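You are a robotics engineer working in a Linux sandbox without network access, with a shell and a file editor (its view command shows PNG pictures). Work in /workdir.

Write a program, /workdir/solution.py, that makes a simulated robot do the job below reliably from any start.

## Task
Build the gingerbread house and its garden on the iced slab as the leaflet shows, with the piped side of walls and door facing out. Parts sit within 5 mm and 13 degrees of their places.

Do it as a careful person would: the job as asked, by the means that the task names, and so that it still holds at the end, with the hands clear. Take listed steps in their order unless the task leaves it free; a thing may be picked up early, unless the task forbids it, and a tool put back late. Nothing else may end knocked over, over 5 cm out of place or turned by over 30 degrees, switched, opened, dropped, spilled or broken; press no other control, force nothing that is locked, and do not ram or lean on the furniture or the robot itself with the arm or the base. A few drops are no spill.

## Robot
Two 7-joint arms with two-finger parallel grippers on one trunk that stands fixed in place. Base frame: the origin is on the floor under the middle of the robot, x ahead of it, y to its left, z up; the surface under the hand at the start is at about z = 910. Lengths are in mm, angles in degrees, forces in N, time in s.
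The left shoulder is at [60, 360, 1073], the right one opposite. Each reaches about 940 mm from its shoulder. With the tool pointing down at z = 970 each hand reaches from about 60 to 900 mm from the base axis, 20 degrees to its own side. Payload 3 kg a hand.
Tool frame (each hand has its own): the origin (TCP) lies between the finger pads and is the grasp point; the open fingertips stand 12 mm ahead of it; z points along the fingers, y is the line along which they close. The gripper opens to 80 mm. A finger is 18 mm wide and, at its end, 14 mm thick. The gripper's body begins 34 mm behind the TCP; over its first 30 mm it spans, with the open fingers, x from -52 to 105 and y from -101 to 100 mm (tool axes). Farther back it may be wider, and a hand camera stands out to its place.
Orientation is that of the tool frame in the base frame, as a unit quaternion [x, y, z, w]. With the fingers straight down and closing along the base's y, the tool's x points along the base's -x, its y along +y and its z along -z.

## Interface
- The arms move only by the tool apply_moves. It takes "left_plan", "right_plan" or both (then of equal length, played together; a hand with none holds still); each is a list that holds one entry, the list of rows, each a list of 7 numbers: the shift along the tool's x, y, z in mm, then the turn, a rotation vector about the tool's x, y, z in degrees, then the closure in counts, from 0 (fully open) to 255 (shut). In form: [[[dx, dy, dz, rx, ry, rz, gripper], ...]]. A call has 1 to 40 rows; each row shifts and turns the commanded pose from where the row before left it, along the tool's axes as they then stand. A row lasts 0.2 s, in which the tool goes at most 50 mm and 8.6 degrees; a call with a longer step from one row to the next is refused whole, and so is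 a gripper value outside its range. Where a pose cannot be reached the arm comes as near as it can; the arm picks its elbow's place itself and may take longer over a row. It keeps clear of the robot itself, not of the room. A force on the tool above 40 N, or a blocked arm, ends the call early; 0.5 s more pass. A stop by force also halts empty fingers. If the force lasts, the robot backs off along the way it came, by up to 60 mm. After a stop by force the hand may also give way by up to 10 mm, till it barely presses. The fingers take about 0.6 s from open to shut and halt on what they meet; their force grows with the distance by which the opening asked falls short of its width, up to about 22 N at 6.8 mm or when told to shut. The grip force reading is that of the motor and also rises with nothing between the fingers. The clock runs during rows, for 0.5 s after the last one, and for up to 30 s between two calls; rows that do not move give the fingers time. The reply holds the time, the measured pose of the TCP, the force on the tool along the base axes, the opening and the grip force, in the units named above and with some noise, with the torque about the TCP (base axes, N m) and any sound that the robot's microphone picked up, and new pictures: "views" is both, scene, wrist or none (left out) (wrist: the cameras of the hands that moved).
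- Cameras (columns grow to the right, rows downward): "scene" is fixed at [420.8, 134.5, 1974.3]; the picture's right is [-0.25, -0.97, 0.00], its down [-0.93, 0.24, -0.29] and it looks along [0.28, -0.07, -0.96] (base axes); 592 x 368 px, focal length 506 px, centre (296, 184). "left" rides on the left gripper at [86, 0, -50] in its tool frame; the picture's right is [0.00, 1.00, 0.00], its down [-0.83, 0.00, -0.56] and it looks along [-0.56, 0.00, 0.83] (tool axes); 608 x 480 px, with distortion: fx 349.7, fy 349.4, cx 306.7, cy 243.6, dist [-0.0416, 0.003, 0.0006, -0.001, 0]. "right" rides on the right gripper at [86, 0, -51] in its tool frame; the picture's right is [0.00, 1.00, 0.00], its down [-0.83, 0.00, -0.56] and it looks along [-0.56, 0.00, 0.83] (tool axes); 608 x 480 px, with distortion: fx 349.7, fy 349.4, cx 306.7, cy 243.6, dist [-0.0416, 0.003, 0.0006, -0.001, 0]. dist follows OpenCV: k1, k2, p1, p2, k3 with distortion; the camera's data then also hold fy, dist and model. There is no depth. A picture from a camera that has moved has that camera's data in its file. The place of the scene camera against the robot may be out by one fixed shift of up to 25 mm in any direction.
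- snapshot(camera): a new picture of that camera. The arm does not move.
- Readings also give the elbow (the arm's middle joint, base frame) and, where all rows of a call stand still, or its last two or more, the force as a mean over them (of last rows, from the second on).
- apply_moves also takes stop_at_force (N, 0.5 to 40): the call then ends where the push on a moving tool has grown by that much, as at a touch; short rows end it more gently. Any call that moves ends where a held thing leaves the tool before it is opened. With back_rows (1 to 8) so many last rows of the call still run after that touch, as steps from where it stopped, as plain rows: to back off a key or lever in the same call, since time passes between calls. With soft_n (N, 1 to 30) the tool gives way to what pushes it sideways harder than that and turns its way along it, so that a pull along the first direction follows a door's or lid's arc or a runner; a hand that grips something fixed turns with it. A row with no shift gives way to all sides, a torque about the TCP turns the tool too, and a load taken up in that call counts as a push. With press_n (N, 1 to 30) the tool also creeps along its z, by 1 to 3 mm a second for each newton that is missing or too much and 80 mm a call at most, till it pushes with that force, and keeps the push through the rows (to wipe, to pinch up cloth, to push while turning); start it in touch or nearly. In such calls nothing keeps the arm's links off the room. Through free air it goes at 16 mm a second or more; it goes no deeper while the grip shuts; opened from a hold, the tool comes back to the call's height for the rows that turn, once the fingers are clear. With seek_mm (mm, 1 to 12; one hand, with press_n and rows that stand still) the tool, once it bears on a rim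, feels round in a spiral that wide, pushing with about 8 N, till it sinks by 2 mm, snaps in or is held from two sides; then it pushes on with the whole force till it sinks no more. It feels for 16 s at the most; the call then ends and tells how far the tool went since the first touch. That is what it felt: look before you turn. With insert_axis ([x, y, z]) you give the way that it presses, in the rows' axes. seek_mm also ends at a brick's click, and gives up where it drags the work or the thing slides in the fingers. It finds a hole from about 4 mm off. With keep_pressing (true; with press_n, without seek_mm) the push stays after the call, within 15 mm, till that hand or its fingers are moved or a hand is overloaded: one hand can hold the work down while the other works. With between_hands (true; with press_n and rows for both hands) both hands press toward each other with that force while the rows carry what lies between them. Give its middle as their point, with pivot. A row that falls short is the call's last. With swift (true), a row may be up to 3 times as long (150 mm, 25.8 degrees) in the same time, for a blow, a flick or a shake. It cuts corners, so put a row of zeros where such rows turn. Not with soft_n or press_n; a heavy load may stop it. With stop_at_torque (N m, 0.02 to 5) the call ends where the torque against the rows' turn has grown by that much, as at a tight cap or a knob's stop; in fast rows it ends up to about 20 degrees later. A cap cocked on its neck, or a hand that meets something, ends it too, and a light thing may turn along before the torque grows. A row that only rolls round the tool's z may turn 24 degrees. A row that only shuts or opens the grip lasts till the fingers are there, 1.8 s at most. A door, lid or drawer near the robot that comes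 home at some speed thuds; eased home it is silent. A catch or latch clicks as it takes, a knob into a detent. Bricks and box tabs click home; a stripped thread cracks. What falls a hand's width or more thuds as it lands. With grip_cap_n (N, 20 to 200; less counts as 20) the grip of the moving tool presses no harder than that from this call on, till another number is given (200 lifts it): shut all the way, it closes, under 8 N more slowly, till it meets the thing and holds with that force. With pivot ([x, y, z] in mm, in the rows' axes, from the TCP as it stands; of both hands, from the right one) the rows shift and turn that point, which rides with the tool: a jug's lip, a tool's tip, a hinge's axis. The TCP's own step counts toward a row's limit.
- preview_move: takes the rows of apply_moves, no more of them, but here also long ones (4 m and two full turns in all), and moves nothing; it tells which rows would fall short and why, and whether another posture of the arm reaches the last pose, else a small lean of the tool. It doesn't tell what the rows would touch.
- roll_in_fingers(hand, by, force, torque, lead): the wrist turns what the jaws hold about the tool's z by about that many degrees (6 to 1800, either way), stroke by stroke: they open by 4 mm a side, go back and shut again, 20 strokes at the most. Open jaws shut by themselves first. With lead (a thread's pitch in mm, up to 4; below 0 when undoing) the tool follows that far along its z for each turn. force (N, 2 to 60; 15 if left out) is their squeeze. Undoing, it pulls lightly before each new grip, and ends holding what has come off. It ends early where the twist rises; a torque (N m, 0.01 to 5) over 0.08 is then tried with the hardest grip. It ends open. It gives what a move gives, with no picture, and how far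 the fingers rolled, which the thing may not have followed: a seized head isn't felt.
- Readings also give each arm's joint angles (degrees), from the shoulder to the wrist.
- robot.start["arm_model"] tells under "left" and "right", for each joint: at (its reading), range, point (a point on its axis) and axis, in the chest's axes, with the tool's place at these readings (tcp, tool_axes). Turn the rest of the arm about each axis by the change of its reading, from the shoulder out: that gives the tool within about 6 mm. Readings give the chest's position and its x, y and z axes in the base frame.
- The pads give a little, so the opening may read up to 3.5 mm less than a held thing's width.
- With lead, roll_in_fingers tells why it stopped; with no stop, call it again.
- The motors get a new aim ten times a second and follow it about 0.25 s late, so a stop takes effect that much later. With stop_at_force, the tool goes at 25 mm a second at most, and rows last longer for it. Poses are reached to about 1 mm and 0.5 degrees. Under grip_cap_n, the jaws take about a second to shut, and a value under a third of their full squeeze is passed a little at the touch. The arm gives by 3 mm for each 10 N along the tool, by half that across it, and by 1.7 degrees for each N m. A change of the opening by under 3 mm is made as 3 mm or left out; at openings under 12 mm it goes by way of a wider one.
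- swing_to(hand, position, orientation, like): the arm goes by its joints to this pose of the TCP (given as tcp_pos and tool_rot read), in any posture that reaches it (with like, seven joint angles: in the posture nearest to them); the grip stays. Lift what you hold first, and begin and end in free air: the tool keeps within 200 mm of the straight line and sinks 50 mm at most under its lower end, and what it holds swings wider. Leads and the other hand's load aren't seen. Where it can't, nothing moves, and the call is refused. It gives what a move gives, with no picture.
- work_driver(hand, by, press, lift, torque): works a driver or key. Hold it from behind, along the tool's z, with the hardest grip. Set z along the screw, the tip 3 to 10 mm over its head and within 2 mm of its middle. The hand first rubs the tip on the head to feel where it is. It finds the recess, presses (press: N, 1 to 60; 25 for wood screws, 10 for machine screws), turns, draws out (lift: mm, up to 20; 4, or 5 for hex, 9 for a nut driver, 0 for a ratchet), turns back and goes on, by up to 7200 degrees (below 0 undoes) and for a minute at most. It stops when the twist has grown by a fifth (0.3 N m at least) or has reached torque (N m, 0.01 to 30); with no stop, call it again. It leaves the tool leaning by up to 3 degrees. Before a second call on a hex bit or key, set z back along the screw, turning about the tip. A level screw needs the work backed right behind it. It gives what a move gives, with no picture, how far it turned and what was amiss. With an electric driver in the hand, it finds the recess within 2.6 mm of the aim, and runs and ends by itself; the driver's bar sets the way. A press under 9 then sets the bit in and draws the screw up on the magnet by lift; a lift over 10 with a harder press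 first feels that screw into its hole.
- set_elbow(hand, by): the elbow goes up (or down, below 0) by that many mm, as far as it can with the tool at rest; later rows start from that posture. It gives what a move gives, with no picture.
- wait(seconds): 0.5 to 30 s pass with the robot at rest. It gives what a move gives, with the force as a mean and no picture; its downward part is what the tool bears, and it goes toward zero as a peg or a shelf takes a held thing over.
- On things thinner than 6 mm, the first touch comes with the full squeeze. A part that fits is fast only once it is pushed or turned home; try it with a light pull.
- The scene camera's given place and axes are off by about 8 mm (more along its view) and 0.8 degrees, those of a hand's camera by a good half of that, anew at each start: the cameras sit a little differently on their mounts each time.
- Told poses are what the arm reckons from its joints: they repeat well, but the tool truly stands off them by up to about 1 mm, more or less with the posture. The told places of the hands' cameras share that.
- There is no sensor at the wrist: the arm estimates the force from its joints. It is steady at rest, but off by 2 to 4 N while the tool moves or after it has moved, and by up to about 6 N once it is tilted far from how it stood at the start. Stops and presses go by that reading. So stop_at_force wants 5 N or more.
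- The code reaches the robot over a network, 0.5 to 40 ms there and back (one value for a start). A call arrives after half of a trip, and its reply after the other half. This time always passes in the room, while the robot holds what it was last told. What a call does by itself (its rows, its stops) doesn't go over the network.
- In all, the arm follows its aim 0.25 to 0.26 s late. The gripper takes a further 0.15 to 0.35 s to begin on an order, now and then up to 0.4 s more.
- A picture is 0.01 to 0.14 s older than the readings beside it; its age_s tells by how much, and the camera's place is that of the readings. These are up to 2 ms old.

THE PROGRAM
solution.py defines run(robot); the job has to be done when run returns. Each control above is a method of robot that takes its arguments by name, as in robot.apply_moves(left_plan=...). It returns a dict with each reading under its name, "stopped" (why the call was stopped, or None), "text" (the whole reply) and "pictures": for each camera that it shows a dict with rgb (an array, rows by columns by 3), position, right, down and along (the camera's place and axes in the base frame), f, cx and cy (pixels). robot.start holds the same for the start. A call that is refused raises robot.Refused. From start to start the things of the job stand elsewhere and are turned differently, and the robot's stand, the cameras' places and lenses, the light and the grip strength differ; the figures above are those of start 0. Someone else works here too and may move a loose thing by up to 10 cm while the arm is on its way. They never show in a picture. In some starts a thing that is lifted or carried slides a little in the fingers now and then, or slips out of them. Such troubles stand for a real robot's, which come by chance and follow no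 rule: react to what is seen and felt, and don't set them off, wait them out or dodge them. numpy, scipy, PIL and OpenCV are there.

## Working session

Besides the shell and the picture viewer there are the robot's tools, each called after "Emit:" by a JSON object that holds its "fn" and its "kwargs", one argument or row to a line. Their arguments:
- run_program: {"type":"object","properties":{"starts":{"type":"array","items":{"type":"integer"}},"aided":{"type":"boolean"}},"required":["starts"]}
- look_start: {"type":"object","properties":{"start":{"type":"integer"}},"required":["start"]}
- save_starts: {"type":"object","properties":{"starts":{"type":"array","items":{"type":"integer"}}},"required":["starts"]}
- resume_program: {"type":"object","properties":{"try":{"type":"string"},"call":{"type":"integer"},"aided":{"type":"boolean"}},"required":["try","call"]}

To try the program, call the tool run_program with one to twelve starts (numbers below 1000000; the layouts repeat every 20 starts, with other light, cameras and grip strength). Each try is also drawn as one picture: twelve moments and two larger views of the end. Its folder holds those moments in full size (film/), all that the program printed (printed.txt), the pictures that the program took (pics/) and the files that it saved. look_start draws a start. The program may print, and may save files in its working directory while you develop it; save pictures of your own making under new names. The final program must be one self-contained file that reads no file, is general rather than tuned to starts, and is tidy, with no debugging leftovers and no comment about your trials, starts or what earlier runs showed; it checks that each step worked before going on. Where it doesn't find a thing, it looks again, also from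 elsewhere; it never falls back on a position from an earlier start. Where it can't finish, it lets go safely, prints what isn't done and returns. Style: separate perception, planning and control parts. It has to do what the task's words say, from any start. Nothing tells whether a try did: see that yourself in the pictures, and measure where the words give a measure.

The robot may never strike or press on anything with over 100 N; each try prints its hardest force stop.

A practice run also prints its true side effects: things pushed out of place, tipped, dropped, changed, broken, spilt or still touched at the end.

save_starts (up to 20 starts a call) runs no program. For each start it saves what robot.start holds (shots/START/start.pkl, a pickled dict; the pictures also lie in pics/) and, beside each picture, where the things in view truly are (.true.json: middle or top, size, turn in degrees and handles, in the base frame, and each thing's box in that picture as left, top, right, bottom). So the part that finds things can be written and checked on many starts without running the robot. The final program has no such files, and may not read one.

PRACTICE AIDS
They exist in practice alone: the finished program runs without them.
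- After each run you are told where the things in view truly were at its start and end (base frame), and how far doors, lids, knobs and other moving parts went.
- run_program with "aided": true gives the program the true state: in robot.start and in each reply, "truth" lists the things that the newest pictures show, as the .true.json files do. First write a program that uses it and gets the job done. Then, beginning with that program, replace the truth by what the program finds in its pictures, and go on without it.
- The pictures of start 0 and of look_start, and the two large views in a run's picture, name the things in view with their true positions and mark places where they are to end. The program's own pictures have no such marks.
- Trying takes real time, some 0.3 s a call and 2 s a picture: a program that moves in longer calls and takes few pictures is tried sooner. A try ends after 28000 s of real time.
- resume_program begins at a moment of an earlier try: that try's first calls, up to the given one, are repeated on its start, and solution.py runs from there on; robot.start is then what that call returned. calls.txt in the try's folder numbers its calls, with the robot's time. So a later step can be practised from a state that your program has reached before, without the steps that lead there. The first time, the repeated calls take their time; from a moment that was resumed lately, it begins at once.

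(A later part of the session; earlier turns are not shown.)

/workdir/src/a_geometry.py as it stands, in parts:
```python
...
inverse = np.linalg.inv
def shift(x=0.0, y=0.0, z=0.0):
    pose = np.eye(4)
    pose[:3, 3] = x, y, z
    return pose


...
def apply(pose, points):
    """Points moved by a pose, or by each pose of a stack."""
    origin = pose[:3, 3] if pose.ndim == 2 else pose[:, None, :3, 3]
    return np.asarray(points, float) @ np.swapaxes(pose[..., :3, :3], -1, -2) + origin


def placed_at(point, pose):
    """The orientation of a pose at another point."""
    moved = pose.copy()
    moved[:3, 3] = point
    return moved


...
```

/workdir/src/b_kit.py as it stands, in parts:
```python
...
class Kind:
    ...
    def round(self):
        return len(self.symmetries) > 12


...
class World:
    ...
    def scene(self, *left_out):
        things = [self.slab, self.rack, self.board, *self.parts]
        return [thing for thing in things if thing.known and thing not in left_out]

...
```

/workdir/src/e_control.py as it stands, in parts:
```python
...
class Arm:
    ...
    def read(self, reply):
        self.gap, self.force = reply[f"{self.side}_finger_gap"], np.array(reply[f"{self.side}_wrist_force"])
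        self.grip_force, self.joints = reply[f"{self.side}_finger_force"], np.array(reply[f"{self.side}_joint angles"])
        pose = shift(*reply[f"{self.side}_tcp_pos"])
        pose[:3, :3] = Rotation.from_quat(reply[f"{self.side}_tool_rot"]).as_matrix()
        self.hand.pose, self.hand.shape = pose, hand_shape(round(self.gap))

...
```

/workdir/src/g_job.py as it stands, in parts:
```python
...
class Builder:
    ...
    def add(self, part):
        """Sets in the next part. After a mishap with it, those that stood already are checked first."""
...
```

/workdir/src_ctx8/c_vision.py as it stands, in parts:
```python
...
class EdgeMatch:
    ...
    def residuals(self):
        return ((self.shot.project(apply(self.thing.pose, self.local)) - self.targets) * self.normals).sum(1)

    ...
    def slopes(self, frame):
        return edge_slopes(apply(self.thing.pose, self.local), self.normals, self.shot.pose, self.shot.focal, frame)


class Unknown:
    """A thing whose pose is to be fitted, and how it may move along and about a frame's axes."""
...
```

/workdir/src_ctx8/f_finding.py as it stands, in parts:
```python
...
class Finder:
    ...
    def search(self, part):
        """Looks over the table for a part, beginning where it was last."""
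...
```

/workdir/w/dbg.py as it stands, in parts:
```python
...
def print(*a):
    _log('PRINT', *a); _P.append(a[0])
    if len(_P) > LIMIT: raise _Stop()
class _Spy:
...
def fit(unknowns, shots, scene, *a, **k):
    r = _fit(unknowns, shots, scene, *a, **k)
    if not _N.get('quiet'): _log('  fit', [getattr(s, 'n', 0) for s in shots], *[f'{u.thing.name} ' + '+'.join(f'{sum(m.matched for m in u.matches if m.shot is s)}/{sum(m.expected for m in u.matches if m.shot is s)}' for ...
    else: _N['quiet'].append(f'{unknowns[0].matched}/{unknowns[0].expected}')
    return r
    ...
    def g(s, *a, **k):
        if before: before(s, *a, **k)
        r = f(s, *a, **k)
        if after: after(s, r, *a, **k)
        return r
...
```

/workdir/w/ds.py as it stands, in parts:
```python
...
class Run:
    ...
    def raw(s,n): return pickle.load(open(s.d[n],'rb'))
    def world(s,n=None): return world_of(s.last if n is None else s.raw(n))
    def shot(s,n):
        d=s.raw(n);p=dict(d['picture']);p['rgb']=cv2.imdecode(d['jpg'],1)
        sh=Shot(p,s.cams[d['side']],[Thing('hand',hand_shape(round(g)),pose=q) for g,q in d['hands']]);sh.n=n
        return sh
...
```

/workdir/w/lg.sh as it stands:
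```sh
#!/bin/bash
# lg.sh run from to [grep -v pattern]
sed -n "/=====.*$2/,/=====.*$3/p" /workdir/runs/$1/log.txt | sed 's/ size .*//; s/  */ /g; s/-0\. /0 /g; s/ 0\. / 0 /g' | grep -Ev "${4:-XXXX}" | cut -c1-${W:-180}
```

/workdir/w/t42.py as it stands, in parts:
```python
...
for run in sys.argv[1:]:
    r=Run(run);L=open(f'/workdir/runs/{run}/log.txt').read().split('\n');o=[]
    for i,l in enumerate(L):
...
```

View /workdir/pics/v.png

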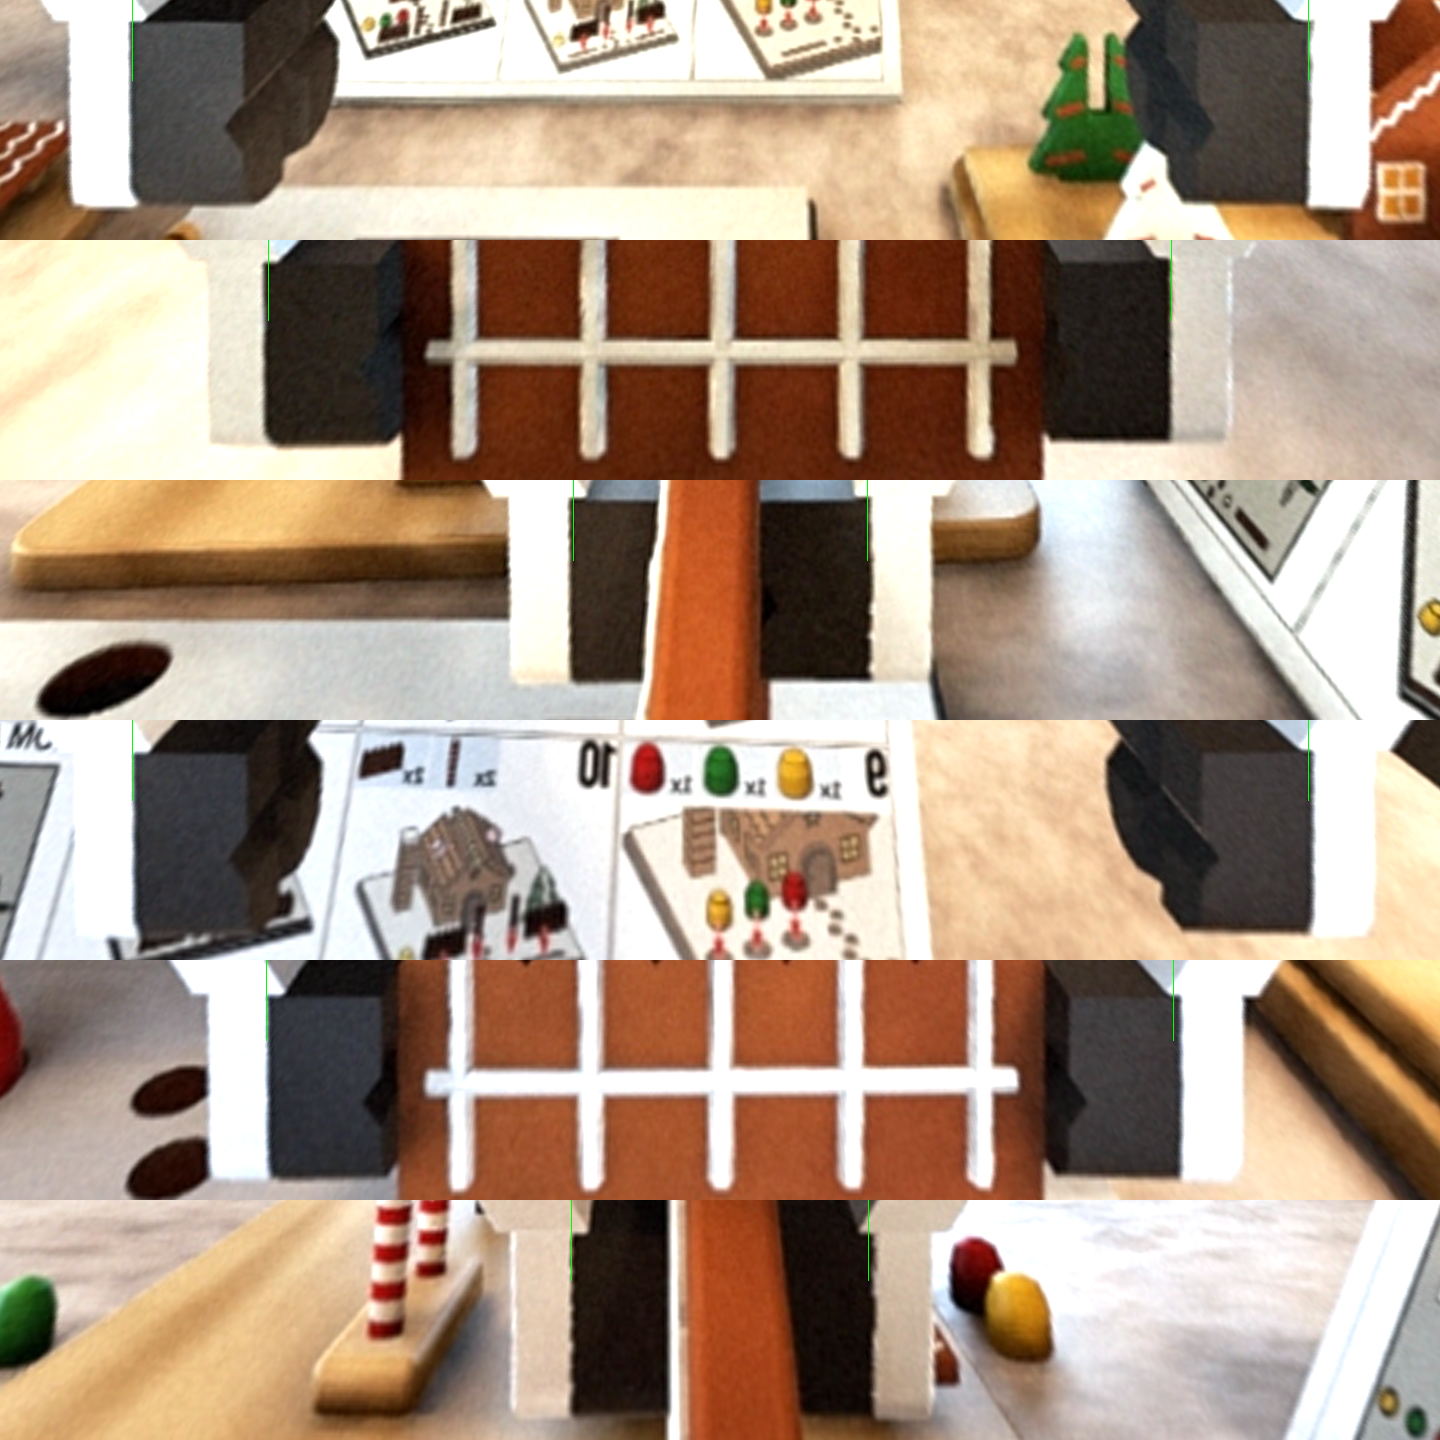

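```bash
cd /workdir; for r in 017_start107 019_start113 023_start122 023_start131 023_start139; do grep -E "=====|opening (left|right) 0 " runs/$r/log.txt | sed 's/^\[[^]]*\] *//' | awk '/=====/{n=$5 substr($6,1,4); next} {printf "%s:%s ", n, $4} END{print ""}'; done; cat src/a_geometry.py | sed -n 75,222p
```

```text
plaingabl:6.5 stargabl:6.5 leftside:6.8 rightside:6.8 chimney:21.3 door:30.9 rightroof:16.4 leftroof:16.4 greentree:6.8 whitetree:6.8 rightfenc:6.8 leftfenc:58.2 
plaingabl:6.5 stargabl:6.6 leftside:6.7 rightside:6.7 chimney:21.2 door:31.2 rightroof:16.5 leftroof:16.4 greentree:6.6 whitetree:6.6 rightfenc:6.6 leftfenc:57.3 leftfenc:57.1 
plaingabl:6.6 stargabl:6.6 leftside:6.6 rightside:6.6 chimney:21.3 door:31.1 rightroof:16.4 leftroof:16.4 greentree:6.6 whitetree:6.6 whitetree:6.6 rightfenc:6.6 leftfenc:58.1 
    return np.degrees(np.arccos(np.clip(dot(unit(a), unit(b))[..., 0], -1, 1)))


def heading(vector):
    return np.degrees(np.arctan2(vector[1], vector[0]))


def aligning(a, b):
    """The least turn that takes the direction a to b."""
    return turn(*(unit(np.cross(a, b)) * angle_between(a, b)))


def spread_turns(count):
    """Orientations spread evenly over all that there are."""
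    steps = np.arange(count) + 0.5
    radii = np.sqrt([steps / count, 1 - steps / count])
    angles = 2 * np.pi * steps / [[np.sqrt(2)], [1.533751168755]]
    poses = np.tile(np.eye(4), (count, 1, 1))
    poses[:, :3, :3] = Rotation.from_quat(np.c_[(radii * np.sin(angles)).T, (radii * np.cos(angles)).T]).as_matrix()
    return poses


ANY_TURNS = spread_turns(1500)


def box(x, y, z):
    return np.array(list(itertools.product(x, y, z)), float)


def plate(outline, thickness=7.0):
    """A convex outline in (y, z), thickened along x."""
    return np.array([(x, y, z) for x in (-thickness / 2, thickness / 2) for y, z in outline], float)


def lathe(profile, sides=16):
    """A convex profile in (radius, z), turned about z."""
    angles = np.arange(sides) * 2 * np.pi / sides
    return np.array([(r * np.cos(a), r * np.sin(a), z) for r, z in profile for a in angles])


def mirrored(pieces):
    """Coloured pieces together with their mirror images in y."""
    return pieces + [(colour, corners * [1, -1, 1]) for colour, corners in pieces]


class Shape:
    """A rigid shape made of convex pieces, each given as (colour, corner points).

    Its edges may be rounded by a bevel. Piping and stripes only count for its looks.
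    """

    def __init__(self, pieces, bevel=0.0):
        self.pieces, self.bevel = pieces, bevel
        self.colours = np.array([colour for colour, _ in pieces])
        self.hulls = [ConvexHull(corners) for _, corners in pieces]
        planes = [np.unique(hull.equations.round(5), axis=0) for hull in self.hulls]
        self.planes = np.array([np.resize(p, (max(map(len, planes)), 4)) for p in planes])
        self.solid = ~np.isin(self.colours, ("piping", "stripe"))
        self.piece_middles = np.array([corners.mean(0) for _, corners in pieces])
        self.piece_radii = np.array([np.linalg.norm(c - c.mean(0), axis=1).max() for _, c in pieces])
        self.corners = np.vstack([corners for _, corners in itertools.compress(pieces, self.solid)])
        self.middle = (self.corners.min(0) + self.corners.max(0)) / 2
        self.radius = np.linalg.norm(self.corners - self.middle, axis=1).max()

    def distance(self, points):
        """A lower bound of each point's distance from the shape, negative inside it."""
        planes = self.planes[self.solid]
        heights = points @ planes[..., :3].reshape(-1, 3).T + planes[..., 3].ravel()
        return heights.reshape(len(points), *planes.shape[:2]).max(2).min(1)

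    def edges(self):
        """Points along the exposed edges, their directions, both faces' normals and their colours."""
        rows = []
        for colour, hull in zip(self.colours, self.hulls):
            for face, others in enumerate(hull.neighbors):
                for corner, other in enumerate(others):
                    normals = hull.equations[[face, other], :3]
                    if other < face or normals[0] @ normals[1] > 0.9999:
                        continue
                    a, b = hull.points[np.delete(hull.simplices[face], corner)]
                    count = round(np.linalg.norm(b - a) / 2.5)
                    rows += [(a + (b - a) * (k + 0.5) / count, unit(b - a), normals, colour) for k in range(count)]
        columns = [np.array(column) for column in zip(*rows)]
        exposed = self.distance(columns[0]) > -0.01
        return [column[exposed] for column in columns]

    def cloud(self):
        """Points that cover the surface, for clearance checks."""
        spacing = 3.0 if self.radius < 100 else 7.0
        points = []
        for hull in itertools.compress(self.hulls, self.solid):
            for a, b, c in hull.points[hull.simplices]:
                count = int(max(np.linalg.norm([b - a, c - a, c - b], axis=1)) / spacing) + 1
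                u, v = np.triu_indices(count + 1)
                points.append(a + (u[:, None] * (b - a) + (count - v)[:, None] * (c - a)) / count)
        points = np.vstack(points)
        points = points[np.unique(np.round(points / spacing), axis=0, return_index=True)[1]]
        return np.vstack([self.corners, points[self.distance(points) > -0.5]])

    def hit(self, origin, rays):
        """Where unit rays from one origin first enter the shape: distance and piece."""
        towards = self.piece_middles - origin
        along = rays @ towards.T
        ray, piece = np.nonzero((towards ** 2).sum(1) - along ** 2 < self.piece_radii ** 2)
        planes = self.planes[piece]
        slope = np.einsum("nmk,nk->nm", planes[..., :3], rays[ray]) + 1e-12
        cross = -(planes[..., :3] @ origin + planes[..., 3]) / slope
        enter = np.where(slope < 0, cross, -np.inf).max(1)
        met = (enter > 25) & (enter < np.where(slope > 0, cross, np.inf).min(1))
        depth = np.full(along.shape, np.inf)
        depth[ray[met], piece[met]] = enter[met]
        return depth.min(1), depth.argmin(1)


class Thing:
    """A shape at its believed pose, known by some of its colours. It moves with its carrier."""

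    def __init__(self, name, shape, colours=(), pose=None):
        self.name, self.shape, self.colours = name, shape, colours
        self.carrier, self.local = None, pose

    @property
    def pose(self):
        return self.local if self.carrier is None else self.carrier.pose @ self.local

    @pose.setter
    def pose(self, pose):
        self.local = pose if self.carrier is None else inverse(self.carrier.pose) @ pose

    @property
    def middle(self):
        return apply(self.pose, self.shape.middle)

    @property
    def known(self):
        return self.local is not None

    def put_on(self, carrier):
        pose = self.pose
        self.carrier = carrier
        self.pose = pose

    def forget(self):
        self.carrier = self.local = None
```

```bash
cd /workdir/w; cat lib.py | head -30; cat > t45.py <<'E'
"model corrections per kind and colour: growth at the extremes in x, y, z, shift in z, uniform edge growth"
from ds import *
import re,collections
acc=collections.defaultdict(list)
only=sys.argv[1].split(',') if len(sys.argv)>1 else None
for run in ('017_start107','019_start113','023_start122','023_start131','023_start139'):
    r=Run(run);L=open(f'/workdir/runs/{run}/log.txt').read().split('\n');seen=set()
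    for l in L:
        m=re.search(r'fit \[([\d, ]+)\] ([a-z ]+) [\d/+]+ d',l)
        if not m or m[2] in('slab','rack','board') or m[1] in seen: continue
        ns=[int(x) for x in m[1].split(',')]
        if not 2<=len(ns)<=3 or (only and not any(o in m[2] for o in only)): continue
        seen.add(m[1]);d=r.raw(ns[-1]);w=r.world(ns[-1]);p=[t for t in w.parts if t.name==m[2]][0]
        held=d['world'][m[2]][1]=='hand';shots=[r.shot(n) for n in ns]
        if held: shots[1].error.spread[2]=4
        u=Unknown(p,[3,3,3,3,3,3]);fit([u],shots,w.scene(),(8,4,2.5,2.5))
        if u.support<0.6: continue
        for s in shots: s.error.spread[2]=.35
        rows=[];K=len(p.colours);half=np.ptp(p.shape.corners,axis=0)/2
        for mt in u.matches:
            res=mt.residuals();J=np.zeros((len(res),6+6*len(shots)+5*K));k=shots.index(mt.shot);c=6+6*len(shots)+5*p.colours.index(mt.colour)
            S=mt.slopes(shift(*p.middle)@placed_at((0,0,0),p.pose));J[:,:6]=S;J[:,6+6*k:12+6*k]=-mt.slopes(mt.shot.pose)
            J[:,c:c+3]=S[:,:3]*(mt.local-p.shape.middle)/half;J[:,c+3]=S[:,2];J[:,c+4]=np.linalg.norm(S[:,:3],axis=1)
            rows.append((J,res))
        J=np.vstack([a for a,b in rows]);res=np.concatenate([b for a,b in rows]);W=1/(.5**2+res**2)/(1+(res/2)**2)
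        N=J.T@(J*W[:,None]);g=J.T@(res*W);n=6+6*len(shots)
        sp=np.r_[[5]*6,np.concatenate([s.error.spread for s in shots])];v=np.r_[np.zeros(6),np.concatenate([s.error.value for s in shots])]
        N[:n,:n]+=np.diag(sp**-2.);g[:n]+=v/sp**2
        A=N[n:,:n]@np.linalg.inv(N[:n,:n]);acc[(m[2].replace('left ','').replace('right ','').replace('plain ','').replace('star ',''),p.colours)].append((N[n:,n:]-A@N[:n,n:],g[n:]-A@g[:n],u.support))
for (name,cols),a in acc.items():
    N=sum(x[0] for x in a)+np.eye(5*len(cols))*8;g=sum(x[1] for x in a);v=np.linalg.solve(N,-g).reshape(-1,5)
    print(name,len(a),f'{np.mean([x[2] for x in a]):.3f}',*[f'{c} {x.round(2)}' for c,x in zip(cols,v)])
E
time OMP_NUM_THREADS=1 python3 t45.py
```

```text
import glob,pickle,json,time,sys
src=''.join(open(f).read() for f in sorted(glob.glob('/workdir/src/[a-y]_*.py')))
import types
S=types.ModuleType('S');sys.modules['S']=S;exec(compile(src,'S','exec'),S.__dict__)
globals().update({k:v for k,v in S.__dict__.items() if not k.startswith('__')})
np.set_printoptions(precision=2,suppress=True,linewidth=170)
def load(pat): return [pickle.load(open(f,'rb')) for f in sorted(glob.glob(pat))]
def mkshot(p,cam,gap=80):
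    s=Shot(p,cam);s.hands=[Thing('hand',hand_shape(round(p.get('gap',gap))),pose=s.told@inverse(CAMERA_IN_TOOL))];return s
def draw(shot,unknowns,scale=2,crop=None,rot=True):
    im=cv2.resize(np.uint8(shot.rgb[:,:,::-1]),None,fx=scale,fy=scale,interpolation=cv2.INTER_CUBIC)
    for u in unknowns:
        for m in u.matches:
            if m.shot is not shot: continue
            for p,r in zip(shot.project(apply(u.thing.pose,m.local)),m.residuals()):
                cv2.circle(im,tuple(np.int32((p+.5)*scale-.5+.5)),1,(0,255,0) if abs(r)<.6 else (255,255,0) if abs(r)<1.2 else (255,0,255),-1)
    if crop is not None:
        c=np.int32(shot.project(crop[0])*scale);h=crop[1];im=cv2.copyMakeBorder(im,h,h,h,h,0);c=np.clip(c,0,[im.shape[1]-2*h,im.shape[0]-2*h]);im=im[c[1]:c[1]+2*h,c[0]:c[0]+2*h]
    return cv2.rotate(im,cv2.ROTATE_180) if rot else im
def tile(ims,cols,out):
    ims=list(ims)
    while len(ims)%cols: ims.append(np.zeros_like(ims[0]))
    cv2.imwrite(out,np.vstack([np.hstack(ims[i:i+cols]) for i in range(0,len(ims),cols)]))
gable 51 0.908 brown [-0.07 -0.15 -0.08  0.02 -0.01] piping [ 0.13 -0.31 -0.01  0.02 -0.1 ]
side wall 64 0.916 brown [-0.24 -0.26 -0.19  0.03  0.14] piping [ 0.26 -0.39  0.1   0.04 -0.17]
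chimney 27 0.846 brown [-0.09 -0.35  0.47  0.15 -0.01] piping [-0.1  -0.22 -0.09 -0.09  0.16]
door 19 0.914 cocoa [-0.1  -0.37 -0.4   0.    0.08] piping [ 0.18 -0.2  -0.22 -0.03 -0.19]
roof panel 56 0.815 brown [-0.71 -0.42 -0.02  0.01  0.22] piping [-0.41 -0.44 -0.08  0.18 -0.07] pink [ 0.02 -0.03  0.07 -0.21 -0.1 ]
wafer roll 19 0.820 chocolate [-0.01 -0.17  0.11 -0.02  0.26] wood [ 0.02 -0.16 -0.16  0.02  0.12]
green tree 26 0.823 green [-0.16 -0.06 -0.12 -0.06  0.11] stripe [ 0.11 -0.03 -0.11  0.07  0.05]
white tree 40 0.856 white [-0.   -0.   -0.19 -0.03 -0.13] stripe [-0.03  0.1  -0.1   0.06  0.04]
red gumdrop 15 0.877 red [-0.03 -0.21 -0.31 -0.01  0.06]
green gumdrop 18 0.881 green [-0.34 -0.66 -0.42 -0.01  0.43]
yellow gumdrop 18 0.808 yellow [-0.2  -0.46 -0.6  -0.02  0.27]
fence 64 0.862 brown [-0.03 -0.27  0.13 -0.13  0.08] piping [ 0.1  -0.3   0.33  0.01 -0.14]
stick 50 0.917 stripe [-0.   -0.11  0.01 -0.    0.08]
real	1m36.245s
user	1m35.726s
sys	0m0.383s
```

```bash
cd /workdir/w; sed -i "s/acc\[(m\[2\].replace('left ','').replace('right ','').replace('plain ','').replace('star ',''),p.colours)\]/acc[(m[2]+(' HELD' if held else ''),p.colours)]/" t45.py; OMP_NUM_THREADS=1 python3 t45.py fence,door,chimney,roof
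```

```text
chimney 10 0.819 brown [-0.46 -0.49  0.14 -0.04  0.41] piping [-0.04 -0.06  0.05  0.06  0.17]
chimney HELD 17 0.862 brown [-0.21 -0.48  0.26  0.14  0.07] piping [-0.05 -0.39 -0.18 -0.11  0.18]
door HELD 12 0.961 cocoa [ 0.05 -0.43 -0.3  -0.04 -0.15] piping [0. 0. 0. 0. 0.]
door 7 0.832 cocoa [-0.21 -0.15  0.01 -0.12  0.14] piping [ 0.2  -0.1  -0.1   0.13 -0.2 ]
right roof panel 10 0.886 brown [-0.47 -0.4   0.06  0.05  0.32] piping [-0.03 -0.32 -0.06  0.13 -0.06] pink [ 0.03 -0.04 -0.03 -0.16 -0.05]
right roof panel HELD 20 0.788 brown [-1.27 -0.46  0.24  0.08  0.23] piping [-1.08 -0.43 -0.08  0.18 -0.07] pink [ 0.14 -0.09 -0.27 -0.3   0.15]
left roof panel 10 0.864 brown [-0.38 -0.28  0.04  0.05  0.22] piping [-0.05 -0.31 -0.07  0.15 -0.06] pink [ 0.   -0.02 -0.04 -0.19 -0.04]
left roof panel HELD 16 0.776 brown [-0.67 -0.6   0.44  0.05  0.12] piping [-0.57 -0.66 -0.02  0.05 -0.08] pink [ 0.01 -0.01 -0.14 -0.12 -0.3 ]
right fence 10 0.859 brown [0.01 0.07 0.09 0.   0.06] piping [ 0.11  0.12 -0.04 -0.02 -0.12]
right fence HELD 15 0.851 brown [-0.05  0.    0.26  0.   -0.  ] piping [ 0.01  0.17 -0.15 -0.01 -0.16]
left fence 12 0.913 brown [-0.01  0.02  0.09 -0.1   0.12] piping [ 0.16  0.02  0.01  0.08 -0.13]
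left fence HELD 27 0.845 brown [ 0.43 -0.72  0.23 -0.11 -0.28] piping [ 0.16 -1.01  0.23  0.05 -0.12]
```

```bash
cd /workdir/w; cat > t46.py <<'E'
"give along the closing line in close-ups against the gap reading"
from ds import *
import re,collections
acc=collections.defaultdict(list)
for run in ('017_start107','019_start113','023_start122','023_start131','023_start139'):
    r=Run(run);L=open(f'/workdir/runs/{run}/log.txt').read().split('\n');seen=set()
    for l in L:
        m=re.search(r'fit \[(\d+, \d+)\] ([a-z ]+) [\d/+]+ d',l)
        if not m or m[2] in('slab','rack','board') or m[1] in seen: continue
        ns=[int(x) for x in m[1].split(',')]
        seen.add(m[1]);d=r.raw(ns[-1])
        if d['world'][m[2]][1]!='hand': continue
        w=r.world(ns[-1]);p=[t for t in w.parts if t.name==m[2]][0];shots=[r.shot(n) for n in ns];gap,hand=d['hands'][d['side']=='right']
        shots[1].error.spread[2]=4
        u=Unknown(p,[3,3,3,3,3,3]);fit([u],shots,w.scene(),(8,4,2.5,2.5))
        if u.support<0.6: continue
        shots[1].error.spread[2]=.35
        rows=[];fr=placed_at(p.middle,hand);half=np.ptp(apply(inverse(fr)@p.pose,p.shape.corners),axis=0)/2
        for mt in u.matches:
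            res=mt.residuals();J=np.zeros((len(res),21));k=shots.index(mt.shot)
            S=mt.slopes(fr);J[:,:6]=S;J[:,6+6*k:12+6*k]=-mt.slopes(mt.shot.pose)
            J[:,18:]=S[:,:3]*apply(inverse(fr)@p.pose,mt.local)/half
            rows.append((J,res))
        J=np.vstack([a for a,b in rows]);res=np.concatenate([b for a,b in rows]);W=1/(.5**2+res**2)/(1+(res/2)**2)
        N=J.T@(J*W[:,None]);g=J.T@(res*W);n=18
        sp=np.r_[[5]*6,np.concatenate([s.error.spread for s in shots])];v=np.r_[np.zeros(6),np.concatenate([s.error.value for s in shots])]
        N[:n,:n]+=np.diag(sp**-2.);g[:n]+=v/sp**2
        A=N[n:,:n]@np.linalg.inv(N[:n,:n]);acc[m[2] if 'fence' in m[2] or 'roof' in m[2] else m[2].split()[-1],run[-3:]].append((N[n:,n:]-A@N[:n,n:],g[n:]-A@g[:n],gap,half[1]))
names=list(dict.fromkeys(k[0] for k in acc))
for name in names:
    o=[]
    for k,a in acc.items():
        if k[0]==name:
            N=sum(x[0] for x in a)+np.eye(3)*1;g=sum(x[1] for x in a);v=2*np.linalg.solve(N,-g);o.append(f'{np.mean([x[2] for x in a]):.1f}/{2*a[0][3]:.0f} {v.round(1)}')
    print(name,*o,sep=' | ')
E
OMP_NUM_THREADS=1 python3 t46.py | sed 's/  */ /g'
```

```text
gable | 6.7/7 [-1. -0.3 -0.3] | 6.5/7 [-0.7 -0.1 -0.2] | 6.5/7 [-0.4 -0.4 -0.5] | 6.6/8 [-0.1 -0.1 -0.4] | 6.6/8 [ 0. -0.2 -0.5]
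wall | 6.8/7 [-0.4 0. -0.4] | 6.8/8 [-0.5 0.2 -0.4] | 6.8/7 [-0.3 -0.4 0.1] | 6.7/7 [-0.3 0.1 -0.1] | 6.6/7 [-0.1 -0.4 0. ]
chimney | 21.3/23 [-0.9 -0.9 0.2] | 21.2/23 [ 0.2 -1.1 -0.4] | 21.3/23 [-0.5 -0.6 0.5] | 21.2/23 [ 0.3 -0.8 0.2] | 21.3/23 [-0.1 -1. -0.7]
door | 30.6/32 [-0.1 -1.6 -1. ] | 31.0/32 [-0.6 -0.9 -0.3] | 30.9/32 [-0.5 -1.1 -0.7] | 31.1/32 [-0.4 -0.8 -0.5] | 31.1/32 [ 0. -1. -0.9]
right roof panel | 16.5/111 [-1. -2.7 0.5] | 16.5/120 [-1.1 -2.9 -0.6] | 16.4/120 [ 0.6 -3.3 -0.1] | 16.4/120 [ 0.5 -2.8 -0.1] | 16.4/120 [-0.5 -1.6 0.1]
left roof panel | 16.3/51 [-0.7 -0.8 1.3] | 16.5/98 [-0.3 -1. -0.2] | 16.4/120 [-0.6 -3.1 -0.5] | 16.4/99 [-0.2 -1.8 0.9] | 16.4/120 [-0.6 -2.5 -0.2]
roll | 12.2/13 [-0.5 -0.3 1. ] | 12.8/13 [-0. -0.1 -0.3] | 12.2/13 [-0.2 -0.2 0.2] | 12.1/13 [ 0.2 -0.3 0.4] | 12.2/13 [ 0.1 -0.2 0.4]
tree | 6.6/8 [-0.4 -0.2 -0.5] | 6.8/8 [-0.5 0. -0.7] | 6.8/8 [-0.1 -0.3 -0.2] | 6.5/8 [-0.1 -0.1 -0.5] | 6.6/8 [-0.1 0. -0.3]
gumdrop | 19.6/22 [-0.5 -0.6 -0.3] | 19.6/22 [ 0.1 -0.2 -0.6] | 19.7/22 [-0.1 -0.4 -0.2] | 19.4/22 [-0.7 -0.5 0. ] | 19.8/22 [-0.1 -0.5 -0.9]
right fence | 6.7/7 [ 0.1 -0.3 1. ] | 6.8/7 [-0.1 -0.1 0.6] | 6.8/7 [ 0.2 -0.1 0.9] | 6.6/8 [-0.4 -0.3 0.9] | 6.6/7 [ 0. -0.3 0.8]
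left fence | 57.6/60 [-0.2 -1.9 0.1] | 57.8/60 [ 0. -1.5 0. ] | 58.2/60 [-0.5 -1.9 -0. ] | 57.2/60 [-0.9 -2.1 0.1] | 58.1/60 [-0.4 -1.3 0.3]
stick | 9.4/10 [-0. -0.2 0. ] | 9.5/10 [ 0.4 -0.2 -0.2] | 9.5/10 [ 0.1 -0.3 0.2] | 9.4/10 [ 0.4 -0.2 0.4] | 9.6/10 [-0.1 -0.1 0.3]
```

```bash
cd /workdir; cat w/sub.py; W=200 w/lg.sh 023_start139 "set in the white tree" "set in the red" | awk '/fit \[/{if(s<2)print; s++; next} {s=0; print}' | head -50; grep -E "^6(6[0-9]|7[0-9]|8[0-9]|9[0-9]) " runs/023_start139/moves.txt | sed 's/  */ /g' | cut -c1-170
```

```text
def sub(f,a,b):
    f='/workdir/src/'+f;s=open(f).read(); assert s.count(a)==1,(f,a,s.count(a)); open(f,'w').write(s.replace(a,b))
def between(f,a,b,new):
    f='/workdir/src/'+f;s=open(f).read(); assert s.count(a)==1,(f,a,s.count(a)); i=s.index(a);j=s.index(b,i+1) if b else len(s); open(f,'w').write(s[:i]+new+s[j:])
[635 149s] ===== set in the white tree
[639 150s] recognise [176, 177] white tree 0.89 207/233 43/249 [724.19 174.14 959.62] x [0.99 0.12 0 ] z [0 0 1.] belief-truth [ 0.19 0.14 -1.38]
[639 150s] plan white tree | left g0.0 c0.0 gap25 at[ 0 16. 54.] z[ 0 0 -1.] | left g0.0 c1.1 gap25 at[ 0 16. 54.] z[0 0 -1.]
[641 150s] fit [176, 177, 178] white tree 77/99+130/137+233/252 d[ 0.02 -0.36 -0.13 0.09 0.29 0.04]
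[643 150s] opening left 25 24.8 0.0
[645 150s] feel left short 0.6 [-1.8 0.3 2.3]
[647 150s] opening left 0 6.6 22.4
[653 151s] fit [179] slab 322/336 d[ 0.31 0.29 0 0 0 0.02]
[657 152s] fit [180, 181] white tree 67/75+18/19 d[-0.66 0.58 -1.15 0.1 -0.16 -0.3 ] slab 327/336+266/276 d[-0.24 -0.02 0 0. 0 0.01]
[657 152s] measured [ 0.17 -1.14 94.13 -0.27 0.33 -0.09] in hand [-0.66 0.58 -1.15 0.1 -0.16 -0.3 ] belief-truth [0.8 0.02 0.13]
[660 153s] fit [182, 183] white tree 102/114+25/26 d[ 0.12 0.26 0.19 -0.46 -0.31 -0.43] slab 329/335+237/246 d[-0.02 -0.02 0 0 0. 0 ]
[660 153s] measured [ 0.17 -0.08 73.34 -0.24 -0.47 0.39] in hand [-0.53 0.25 -0.97 -0.46 -0.47 -0.43] belief-truth [ 0.77 0.42 -0.66]
[666 153s] fit [184, 185] white tree 108/116+26/28 d[ 0.04 0.31 -0.1 -0.33 -0.06 -0.28] slab 328/335+241/250 d[ 0.09 0 0 0 0. -0.01]
[666 153s] measured [-0.31 0.02 72.29 -0.06 0.12 -0.21] in hand [-0.48 0.31 -1.08 -0.33 -0.53 -0.28] belief-truth [ 0.89 0.36 -0.71]
[672 153s] feel left short 0.8 [-1.2 1.3 2.6]
[679 154s] fit [186, 187] white tree 45/60+25/28 d[ 0.25 0.18 0.39 -0.54 0.07 -0.38] slab 321/331+150/172 d[-0.05 0.1 0 0. 0 0. ]
[679 154s] measured [-0.05 0.19 10.68 0 -0.1 0.46] in hand [-0.23 0.17 -0.69 -0.54 -0.46 -0.38] belief-truth [ 0.72 0.56 -0.32]
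[685 154s] feel left short 0.7 [-3.4 2.6 6.9]
[687 154s] fit [188, 189] white tree 22/36+12/14 d[ 0.05 0.32 0.29 -0.35 0.19 -0.12] slab 315/322+130/147 d[0 -0.11 0 0. 0 0. ]
[687 155s] fit [188] white tree 21/34 d[ 0.07 0 0.24 0 0.13 0 ]
[687 165s] measured [ -1.34 12.9 -23.43 5.85 0.72 -0.92] in hand [ 6.83 0.01 21.04 0.4 5.39 0.52] belief-truth [ -9. -0.56 -18.63]
[688 165s] PRINT Setback (lowering the white tree): it stopped 25 mm and 6 degrees from its place.
[691 166s] fit [190] slab 322/329 d[ 0.38 -0.07 0 0 0 -0.02]
[695 167s] fit [191, 192] white tree 10/81+21/38 d[-1.86 0.38 -0.86 -0.12 -4.1 0.28] slab 333/340+265/273 d[-0.45 0.06 0 0 0. 0.02]
[695 177s] measured [ 1.42 -7.62 94.87 -3.87 -0.51 0.38] in hand [ 3.45 0.45 20.61 -0.14 1.3 0.27] belief-truth [ -2.24 0.8 -22.22]
[695 177s] PRINT Setback (lowering the white tree): it is not seen in the fingers.
[699 177s] feel left short 0.4 [-0.5 1.3 2.9]
[701 177s] opening left 12 11.9 0.1
[703 177s] opening left 25 24.8 0.0
[704 177s] PRINT Setback (set in the white tree): it does not go in as it is held.
[704 177s] ===== set in the white tree
[711 181s] recognise [193, 194, 195] white tree 0.90 305/344 201/507 308/344 305/343 305/343 182/332 32/385 30/363 27/322 62/373 [724.11 174.69 959.77] x [0.99 0.12 0 ] z [0 0 1.] belief-truth [ 0.11 
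[727 183s] fit [196, 197, 198, 199, 200, 201] slab 325/327+341/341+342/344+342/342+342/347+342/359 d[ 0.11 -0.07 0 0 0. -0.01]
[727 184s] fit [196, 197, 198, 199, 200, 201] plain gable 22/30+32/33+14/15+13/15+27/29+5/12 d[ 0.47 -0.55 0.03 -0.32 0.54 -0.71] slab 330/332+345/345+342/344+342/342+342/347+342/359 d[0 0.01 0 0 0. 0
[727 184s] IN PLACE plain gable True [0.67 0.59] [-0.02 -0.61 -0.29] belief-truth [-0.07 -0.03 0.21]
[727 186s] fit [196, 197, 198, 199, 200, 201] star gable 18/26+56/58+83/90+79/80+61/67+2/25 d[ 0.06 -0.43 -0.02 -0.19 -0.29 -0.37] slab 329/331+345/345+340/342+342/342+339/342+339/355 d[ 0.01 -0.01 0 
[727 186s] IN PLACE star gable True [0.56 0.24] [-0.39 0.17 -0.37] belief-truth [-0.41 -0.02 0.13]
[727 187s] fit [196, 197, 198, 199, 200, 201] left side wall 43/43+23/23+0/0+0/0+0/0+0/0 d[-0.91 0.25 0.2 0.09 -0.02 -0.09] slab 329/331+345/345+340/342+342/342+339/342+339/355 d[0 -0.01 0 0 0. 0 ]
[727 187s] IN PLACE left side wall True [0.94 0.81] [-0.87 0.25 0.28] belief-truth [-0.42 0.38 0.28]
[727 188s] fit [196, 197, 198, 199, 200, 201] right side wall 0/0+0/0+0/0+0/0+10/10+23/24 d[-0.57 -0.53 0.43 0.54 -0.7 -0.18] slab 329/331+345/345+340/342+342/342+339/342+339/355 d[ 0 0.02 0 0 0. 0 ]
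[727 188s] IN PLACE right side wall True [1.26 1.2 ] [-1.05 -0.64 0.26] belief-truth [-0.57 -0.45 0.26]
[727 189s] fit [196, 197, 198, 199, 200, 201] chimney 36/48+96/113+88/102+117/133+88/93+108/130 d[ 0.06 -0.56 -0.12 -0.51 0.1 -0.15] slab 329/331+345/345+338/340+342/342+336/336+336/344 d[ 0 0 0 0 0. 
[727 189s] IN PLACE chimney True [0.72 0.68] [-0.31 -0.23 0.61] belief-truth [-0.54 -0.66 1.11]
[727 190s] fit [196, 197, 198, 199, 200, 201] door 0/0+34/37+41/49+42/48+36/38+5/16 d[ 0.04 0.34 0.05 -0.17 -1.81 -0.67] slab 329/331+357/358+347/354+353/354+350/350+346/357 d[0 0 0 0 0. -0.]
[727 190s] IN PLACE door True [0.55 0.73] [ 0.54 0.13 -0.04] belief-truth [ 0.02 -0.4 -0.04]
[727 193s] fit [196, 197, 198, 199, 200, 201] right roof panel 43/61+33/51+147/188+116/158+146/167+237/253 d[-0.06 -0.75 0.66 -0.25 -0.12 0.26] slab 329/331+357/358+347/354+353/354+350/350+347/357 d[-
[727 193s] IN PLACE right roof panel True [1.28 0.79] [ 0.61 -0.96 0.6 ] belief-truth [-0.11 -1.21 0.71]
[727 195s] fit [196, 197, 198, 199, 200, 201] left roof panel 355/362+181/196+123/168+151/194+12/45+52/62 d[ 0.17 0.01 -0.15 0.04 -0.06 0.05] slab 329/331+357/358+347/354+353/354+350/350+345/357 d[-0.
[727 195s] IN PLACE left roof panel True [0.62 0.76] [0.19 0.53 0.25] belief-truth [-0.19 0.21 0.36]
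[727 196s] fit [196, 197, 198, 199, 200, 201] wafer roll 98/112+39/45+38/42+38/40+34/38+81/84 d[ 0.11 0.08 -0.2 -0.71 0.29 0.02] slab 329/331+357/358+347/354+353/354+350/350+345/357 d[ 0.01 0.02 0 0 0
661 left 2 [ 0.12 -0.27 0.74 -0.01 -0. -0.05] [ 572.2 45.5 1045.3] [-0.8 1.7 3.7] 6.6 22.8 [ 15 11 17 109 -3 61 35] 
662 left 2 [ 0. -0.2 -0.1 0. 0. -0. ] [ 572.3 45.5 1045.4] [-0.8 1.6 3.7] 6.6 22.8 [ 15 11 17 109 -3 61 35] 
663 left 2 [-0.61 0.78 0.09 0. 0. -0. ] [ 572.9 46.5 1045.3] [-1.4 -0.2 3.3] 6.6 22.9 [ 15 11 17 109 -3 61 35] 
664 left 2 [ 0.04 -0.3 0.1 -0. 0. 0.11] [ 572.4 45.6 1045.2] [-0.6 0.8 2.8] 6.6 21.8 [ 15 11 17 109 -3 61 35] 
667 left 2 [ 0.78 0.37 -0.76 0.12 -0.06 0.1 ] [ 571.7 46.1 1046.7] [-0.2 0.6 1.6] 6.6 22.8 [ 15 11 17 109 -3 61 35] 
668 left 2 [-0.62 -0.44 0.2 -0. 0. 0.11] [ 572.9 45.5 1046.5] [-1. 1.1 1.1] 6.6 22.8 [ 15 11 17 109 -3 61 35] 
669 left 2 [ 0.51 -0.02 -0.1 0. -0. -0.11] [ 572. 45.8 1046.6] [-1.1 2. 1.4] 6.6 22.4 [ 15 11 17 109 -3 61 35] 
670 left 2 [ 0.33 -0.06 0.1 0. 0. -0. ] [ 572. 45.8 1046.5] [-1.2 2. 1.4] 6.6 22.3 [ 15 11 17 109 -3 61 35] 
671 left 2 [-1.08 0.51 0.39 0. 0. -0. ] [ 573.4 46.4 1046.1] [-1.1 2.9 2.2] 6.6 22.6 [ 15 11 17 109 -3 61 35] 
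672 left 22 [ 0.36 0.76 -0.07 -0.45 -0.19 0.21] [572.1 46.5 984. ] [-1.2 1.3 2.6] 6.6 22.1 [ 16 15 16 113 -5 53 36] 
673 left 2 [-0.1 -0.65 -0.17 0.12 0.05 -0.36] [572.6 45.1 984.1] [-1.3 1.2 2.4] 6.6 22.3 [ 16 15 16 113 -4 53 36] 
674 left 2 [-0.68 0.56 0.19 0. 0. -0. ] [573.2 46.2 983.9] [-0.9 0.9 3.2] 6.6 22.3 [ 16 15 16 113 -4 53 36] 
675 left 2 [ 0.87 -0.21 0.11 0. -0.11 0. ] [571.8 45.6 983.8] [-1.2 1.1 2.8] 6.6 22.5 [ 16 15 17 113 -4 53 36] 
676 left 2 [ 0.3 -0.11 -0.1 -0. 0. 0. ] [572. 45.6 983.9] [-1.3 0.8 2.9] 6.6 22.5 [ 16 15 17 113 -4 53 36] 
677 left 2 [-0.16 -0.02 -0.1 -0. 0. 0. ] [572.5 45.7 984. ] [-2.4 1.7 2.6] 6.6 22.7 [ 16 15 16 113 -4 53 36] 
680 left 2 [-0.35 0.52 0.51 -0.1 0.12 0.11] [573. 46.5 983.8] [-1.8 0.2 2.5] 6.6 22.7 [ 16 15 17 113 -4 53 36] 
681 left 2 [ 0.44 -0.43 -0.09 -0. 0. 0. ] [572.4 45.6 983.9] [-1.2 0.7 1.8] 6.6 22.1 [ 16 15 17 113 -5 53 36] 
682 left 2 [ 0.31 -0.25 0.11 0. -0. -0.11] [572.4 45.6 983.8] [-1.2 0.7 1.8] 6.6 22.2 [ 16 15 17 113 -4 53 36] 
683 left 2 [-1.1 0.14 0.09 -0. -0. 0. ] [573.8 46. 983.7] [-1. 0.5 2.3] 6.6 22.7 [ 16 15 16 113 -5 53 36] 
684 left 2 [ 0.19 0.48 -1.1 -0. -0. 0. ] [572.8 46.4 984.8] [-0.8 0.2 1.8] 6.6 22.6 [ 16 15 17 113 -4 53 36] 
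685 left 6 [ 0.08 -0.28 -0.58 -0.21 0. -0. ] [572.6 45.7 972.9] [-3.4 2.6 6.9] 6.6 22.1 [ 16 16 16 113 -5 52 36] 
688 left 5 [-0.2 -0.2 0.8 -0. 0.11 -0. ] [572.8 45.5 992.1] [-0.1 1. 0. ] 6.6 22.1 [ 16 14 17 112 -4 54 36] 
689 left 1 [ 0. -0.1 0. -0. -0. 0. ] [572.8 45.4 992.1] [-0.2 1.1 0. ] 6.6 22.5 [ 16 14 17 112 -4 54 36] 
690 right 8 [ 0.55 0.05 -0.28 -0.06 -0.34 -0.24] [ 461.2 -81. 1148.3] [ 1.6 -0.8 -1.3] 80.1 0.1 [ 3 -27 28 137 24 48 -28] 
692 left 10 [-0.29 0.38 0.12 0.01 0.23 -0.15] [ 578.4 46.5 1088.5] [-0.6 0.2 1.6] 6.6 22.7 [ 16 7 17 108 -6 61 38] 
693 right 2 [-0.47 0.47 0.22 0.21 0.11 0.23] [ 461.7 -79.9 1148.2] [ 0.8 -0.6 -1.1] 80.1 0.0 [ 2 -26 29 137 23 48 -27] 
696 left 1 [-0.1 0.1 0.01 0. 0. 0. ] [ 578.5 46.6 1088.5] [-0.7 -0.3 2. ] 6.6 22.7 [ 16 7 17 108 -6 61 38] 
697 left 1 [ 0. -0. 0. 0. 0. 0.] [ 578.5 46.6 1088.5] [-0.7 -0.3 2.1] 6.6 22.6 [ 16 7 17 108 -6 61 38] 
698 left 23 [ 0.06 0.3 0.19 -0.3 -0.1 -0.16] [ 722.6 186.7 1015. ] [-0.2 0.2 2.5] 6.6 22.0 [ -3 28 21 90 -9 63 -63] 
699 left 6 [0.19 0.12 0.29 0.17 0.25 0.32] [722.4 186.8 994.9] [-0.5 1.3 2.9] 6.6 22.6 [ -2 29 20 91 -10 62 -63] 
```

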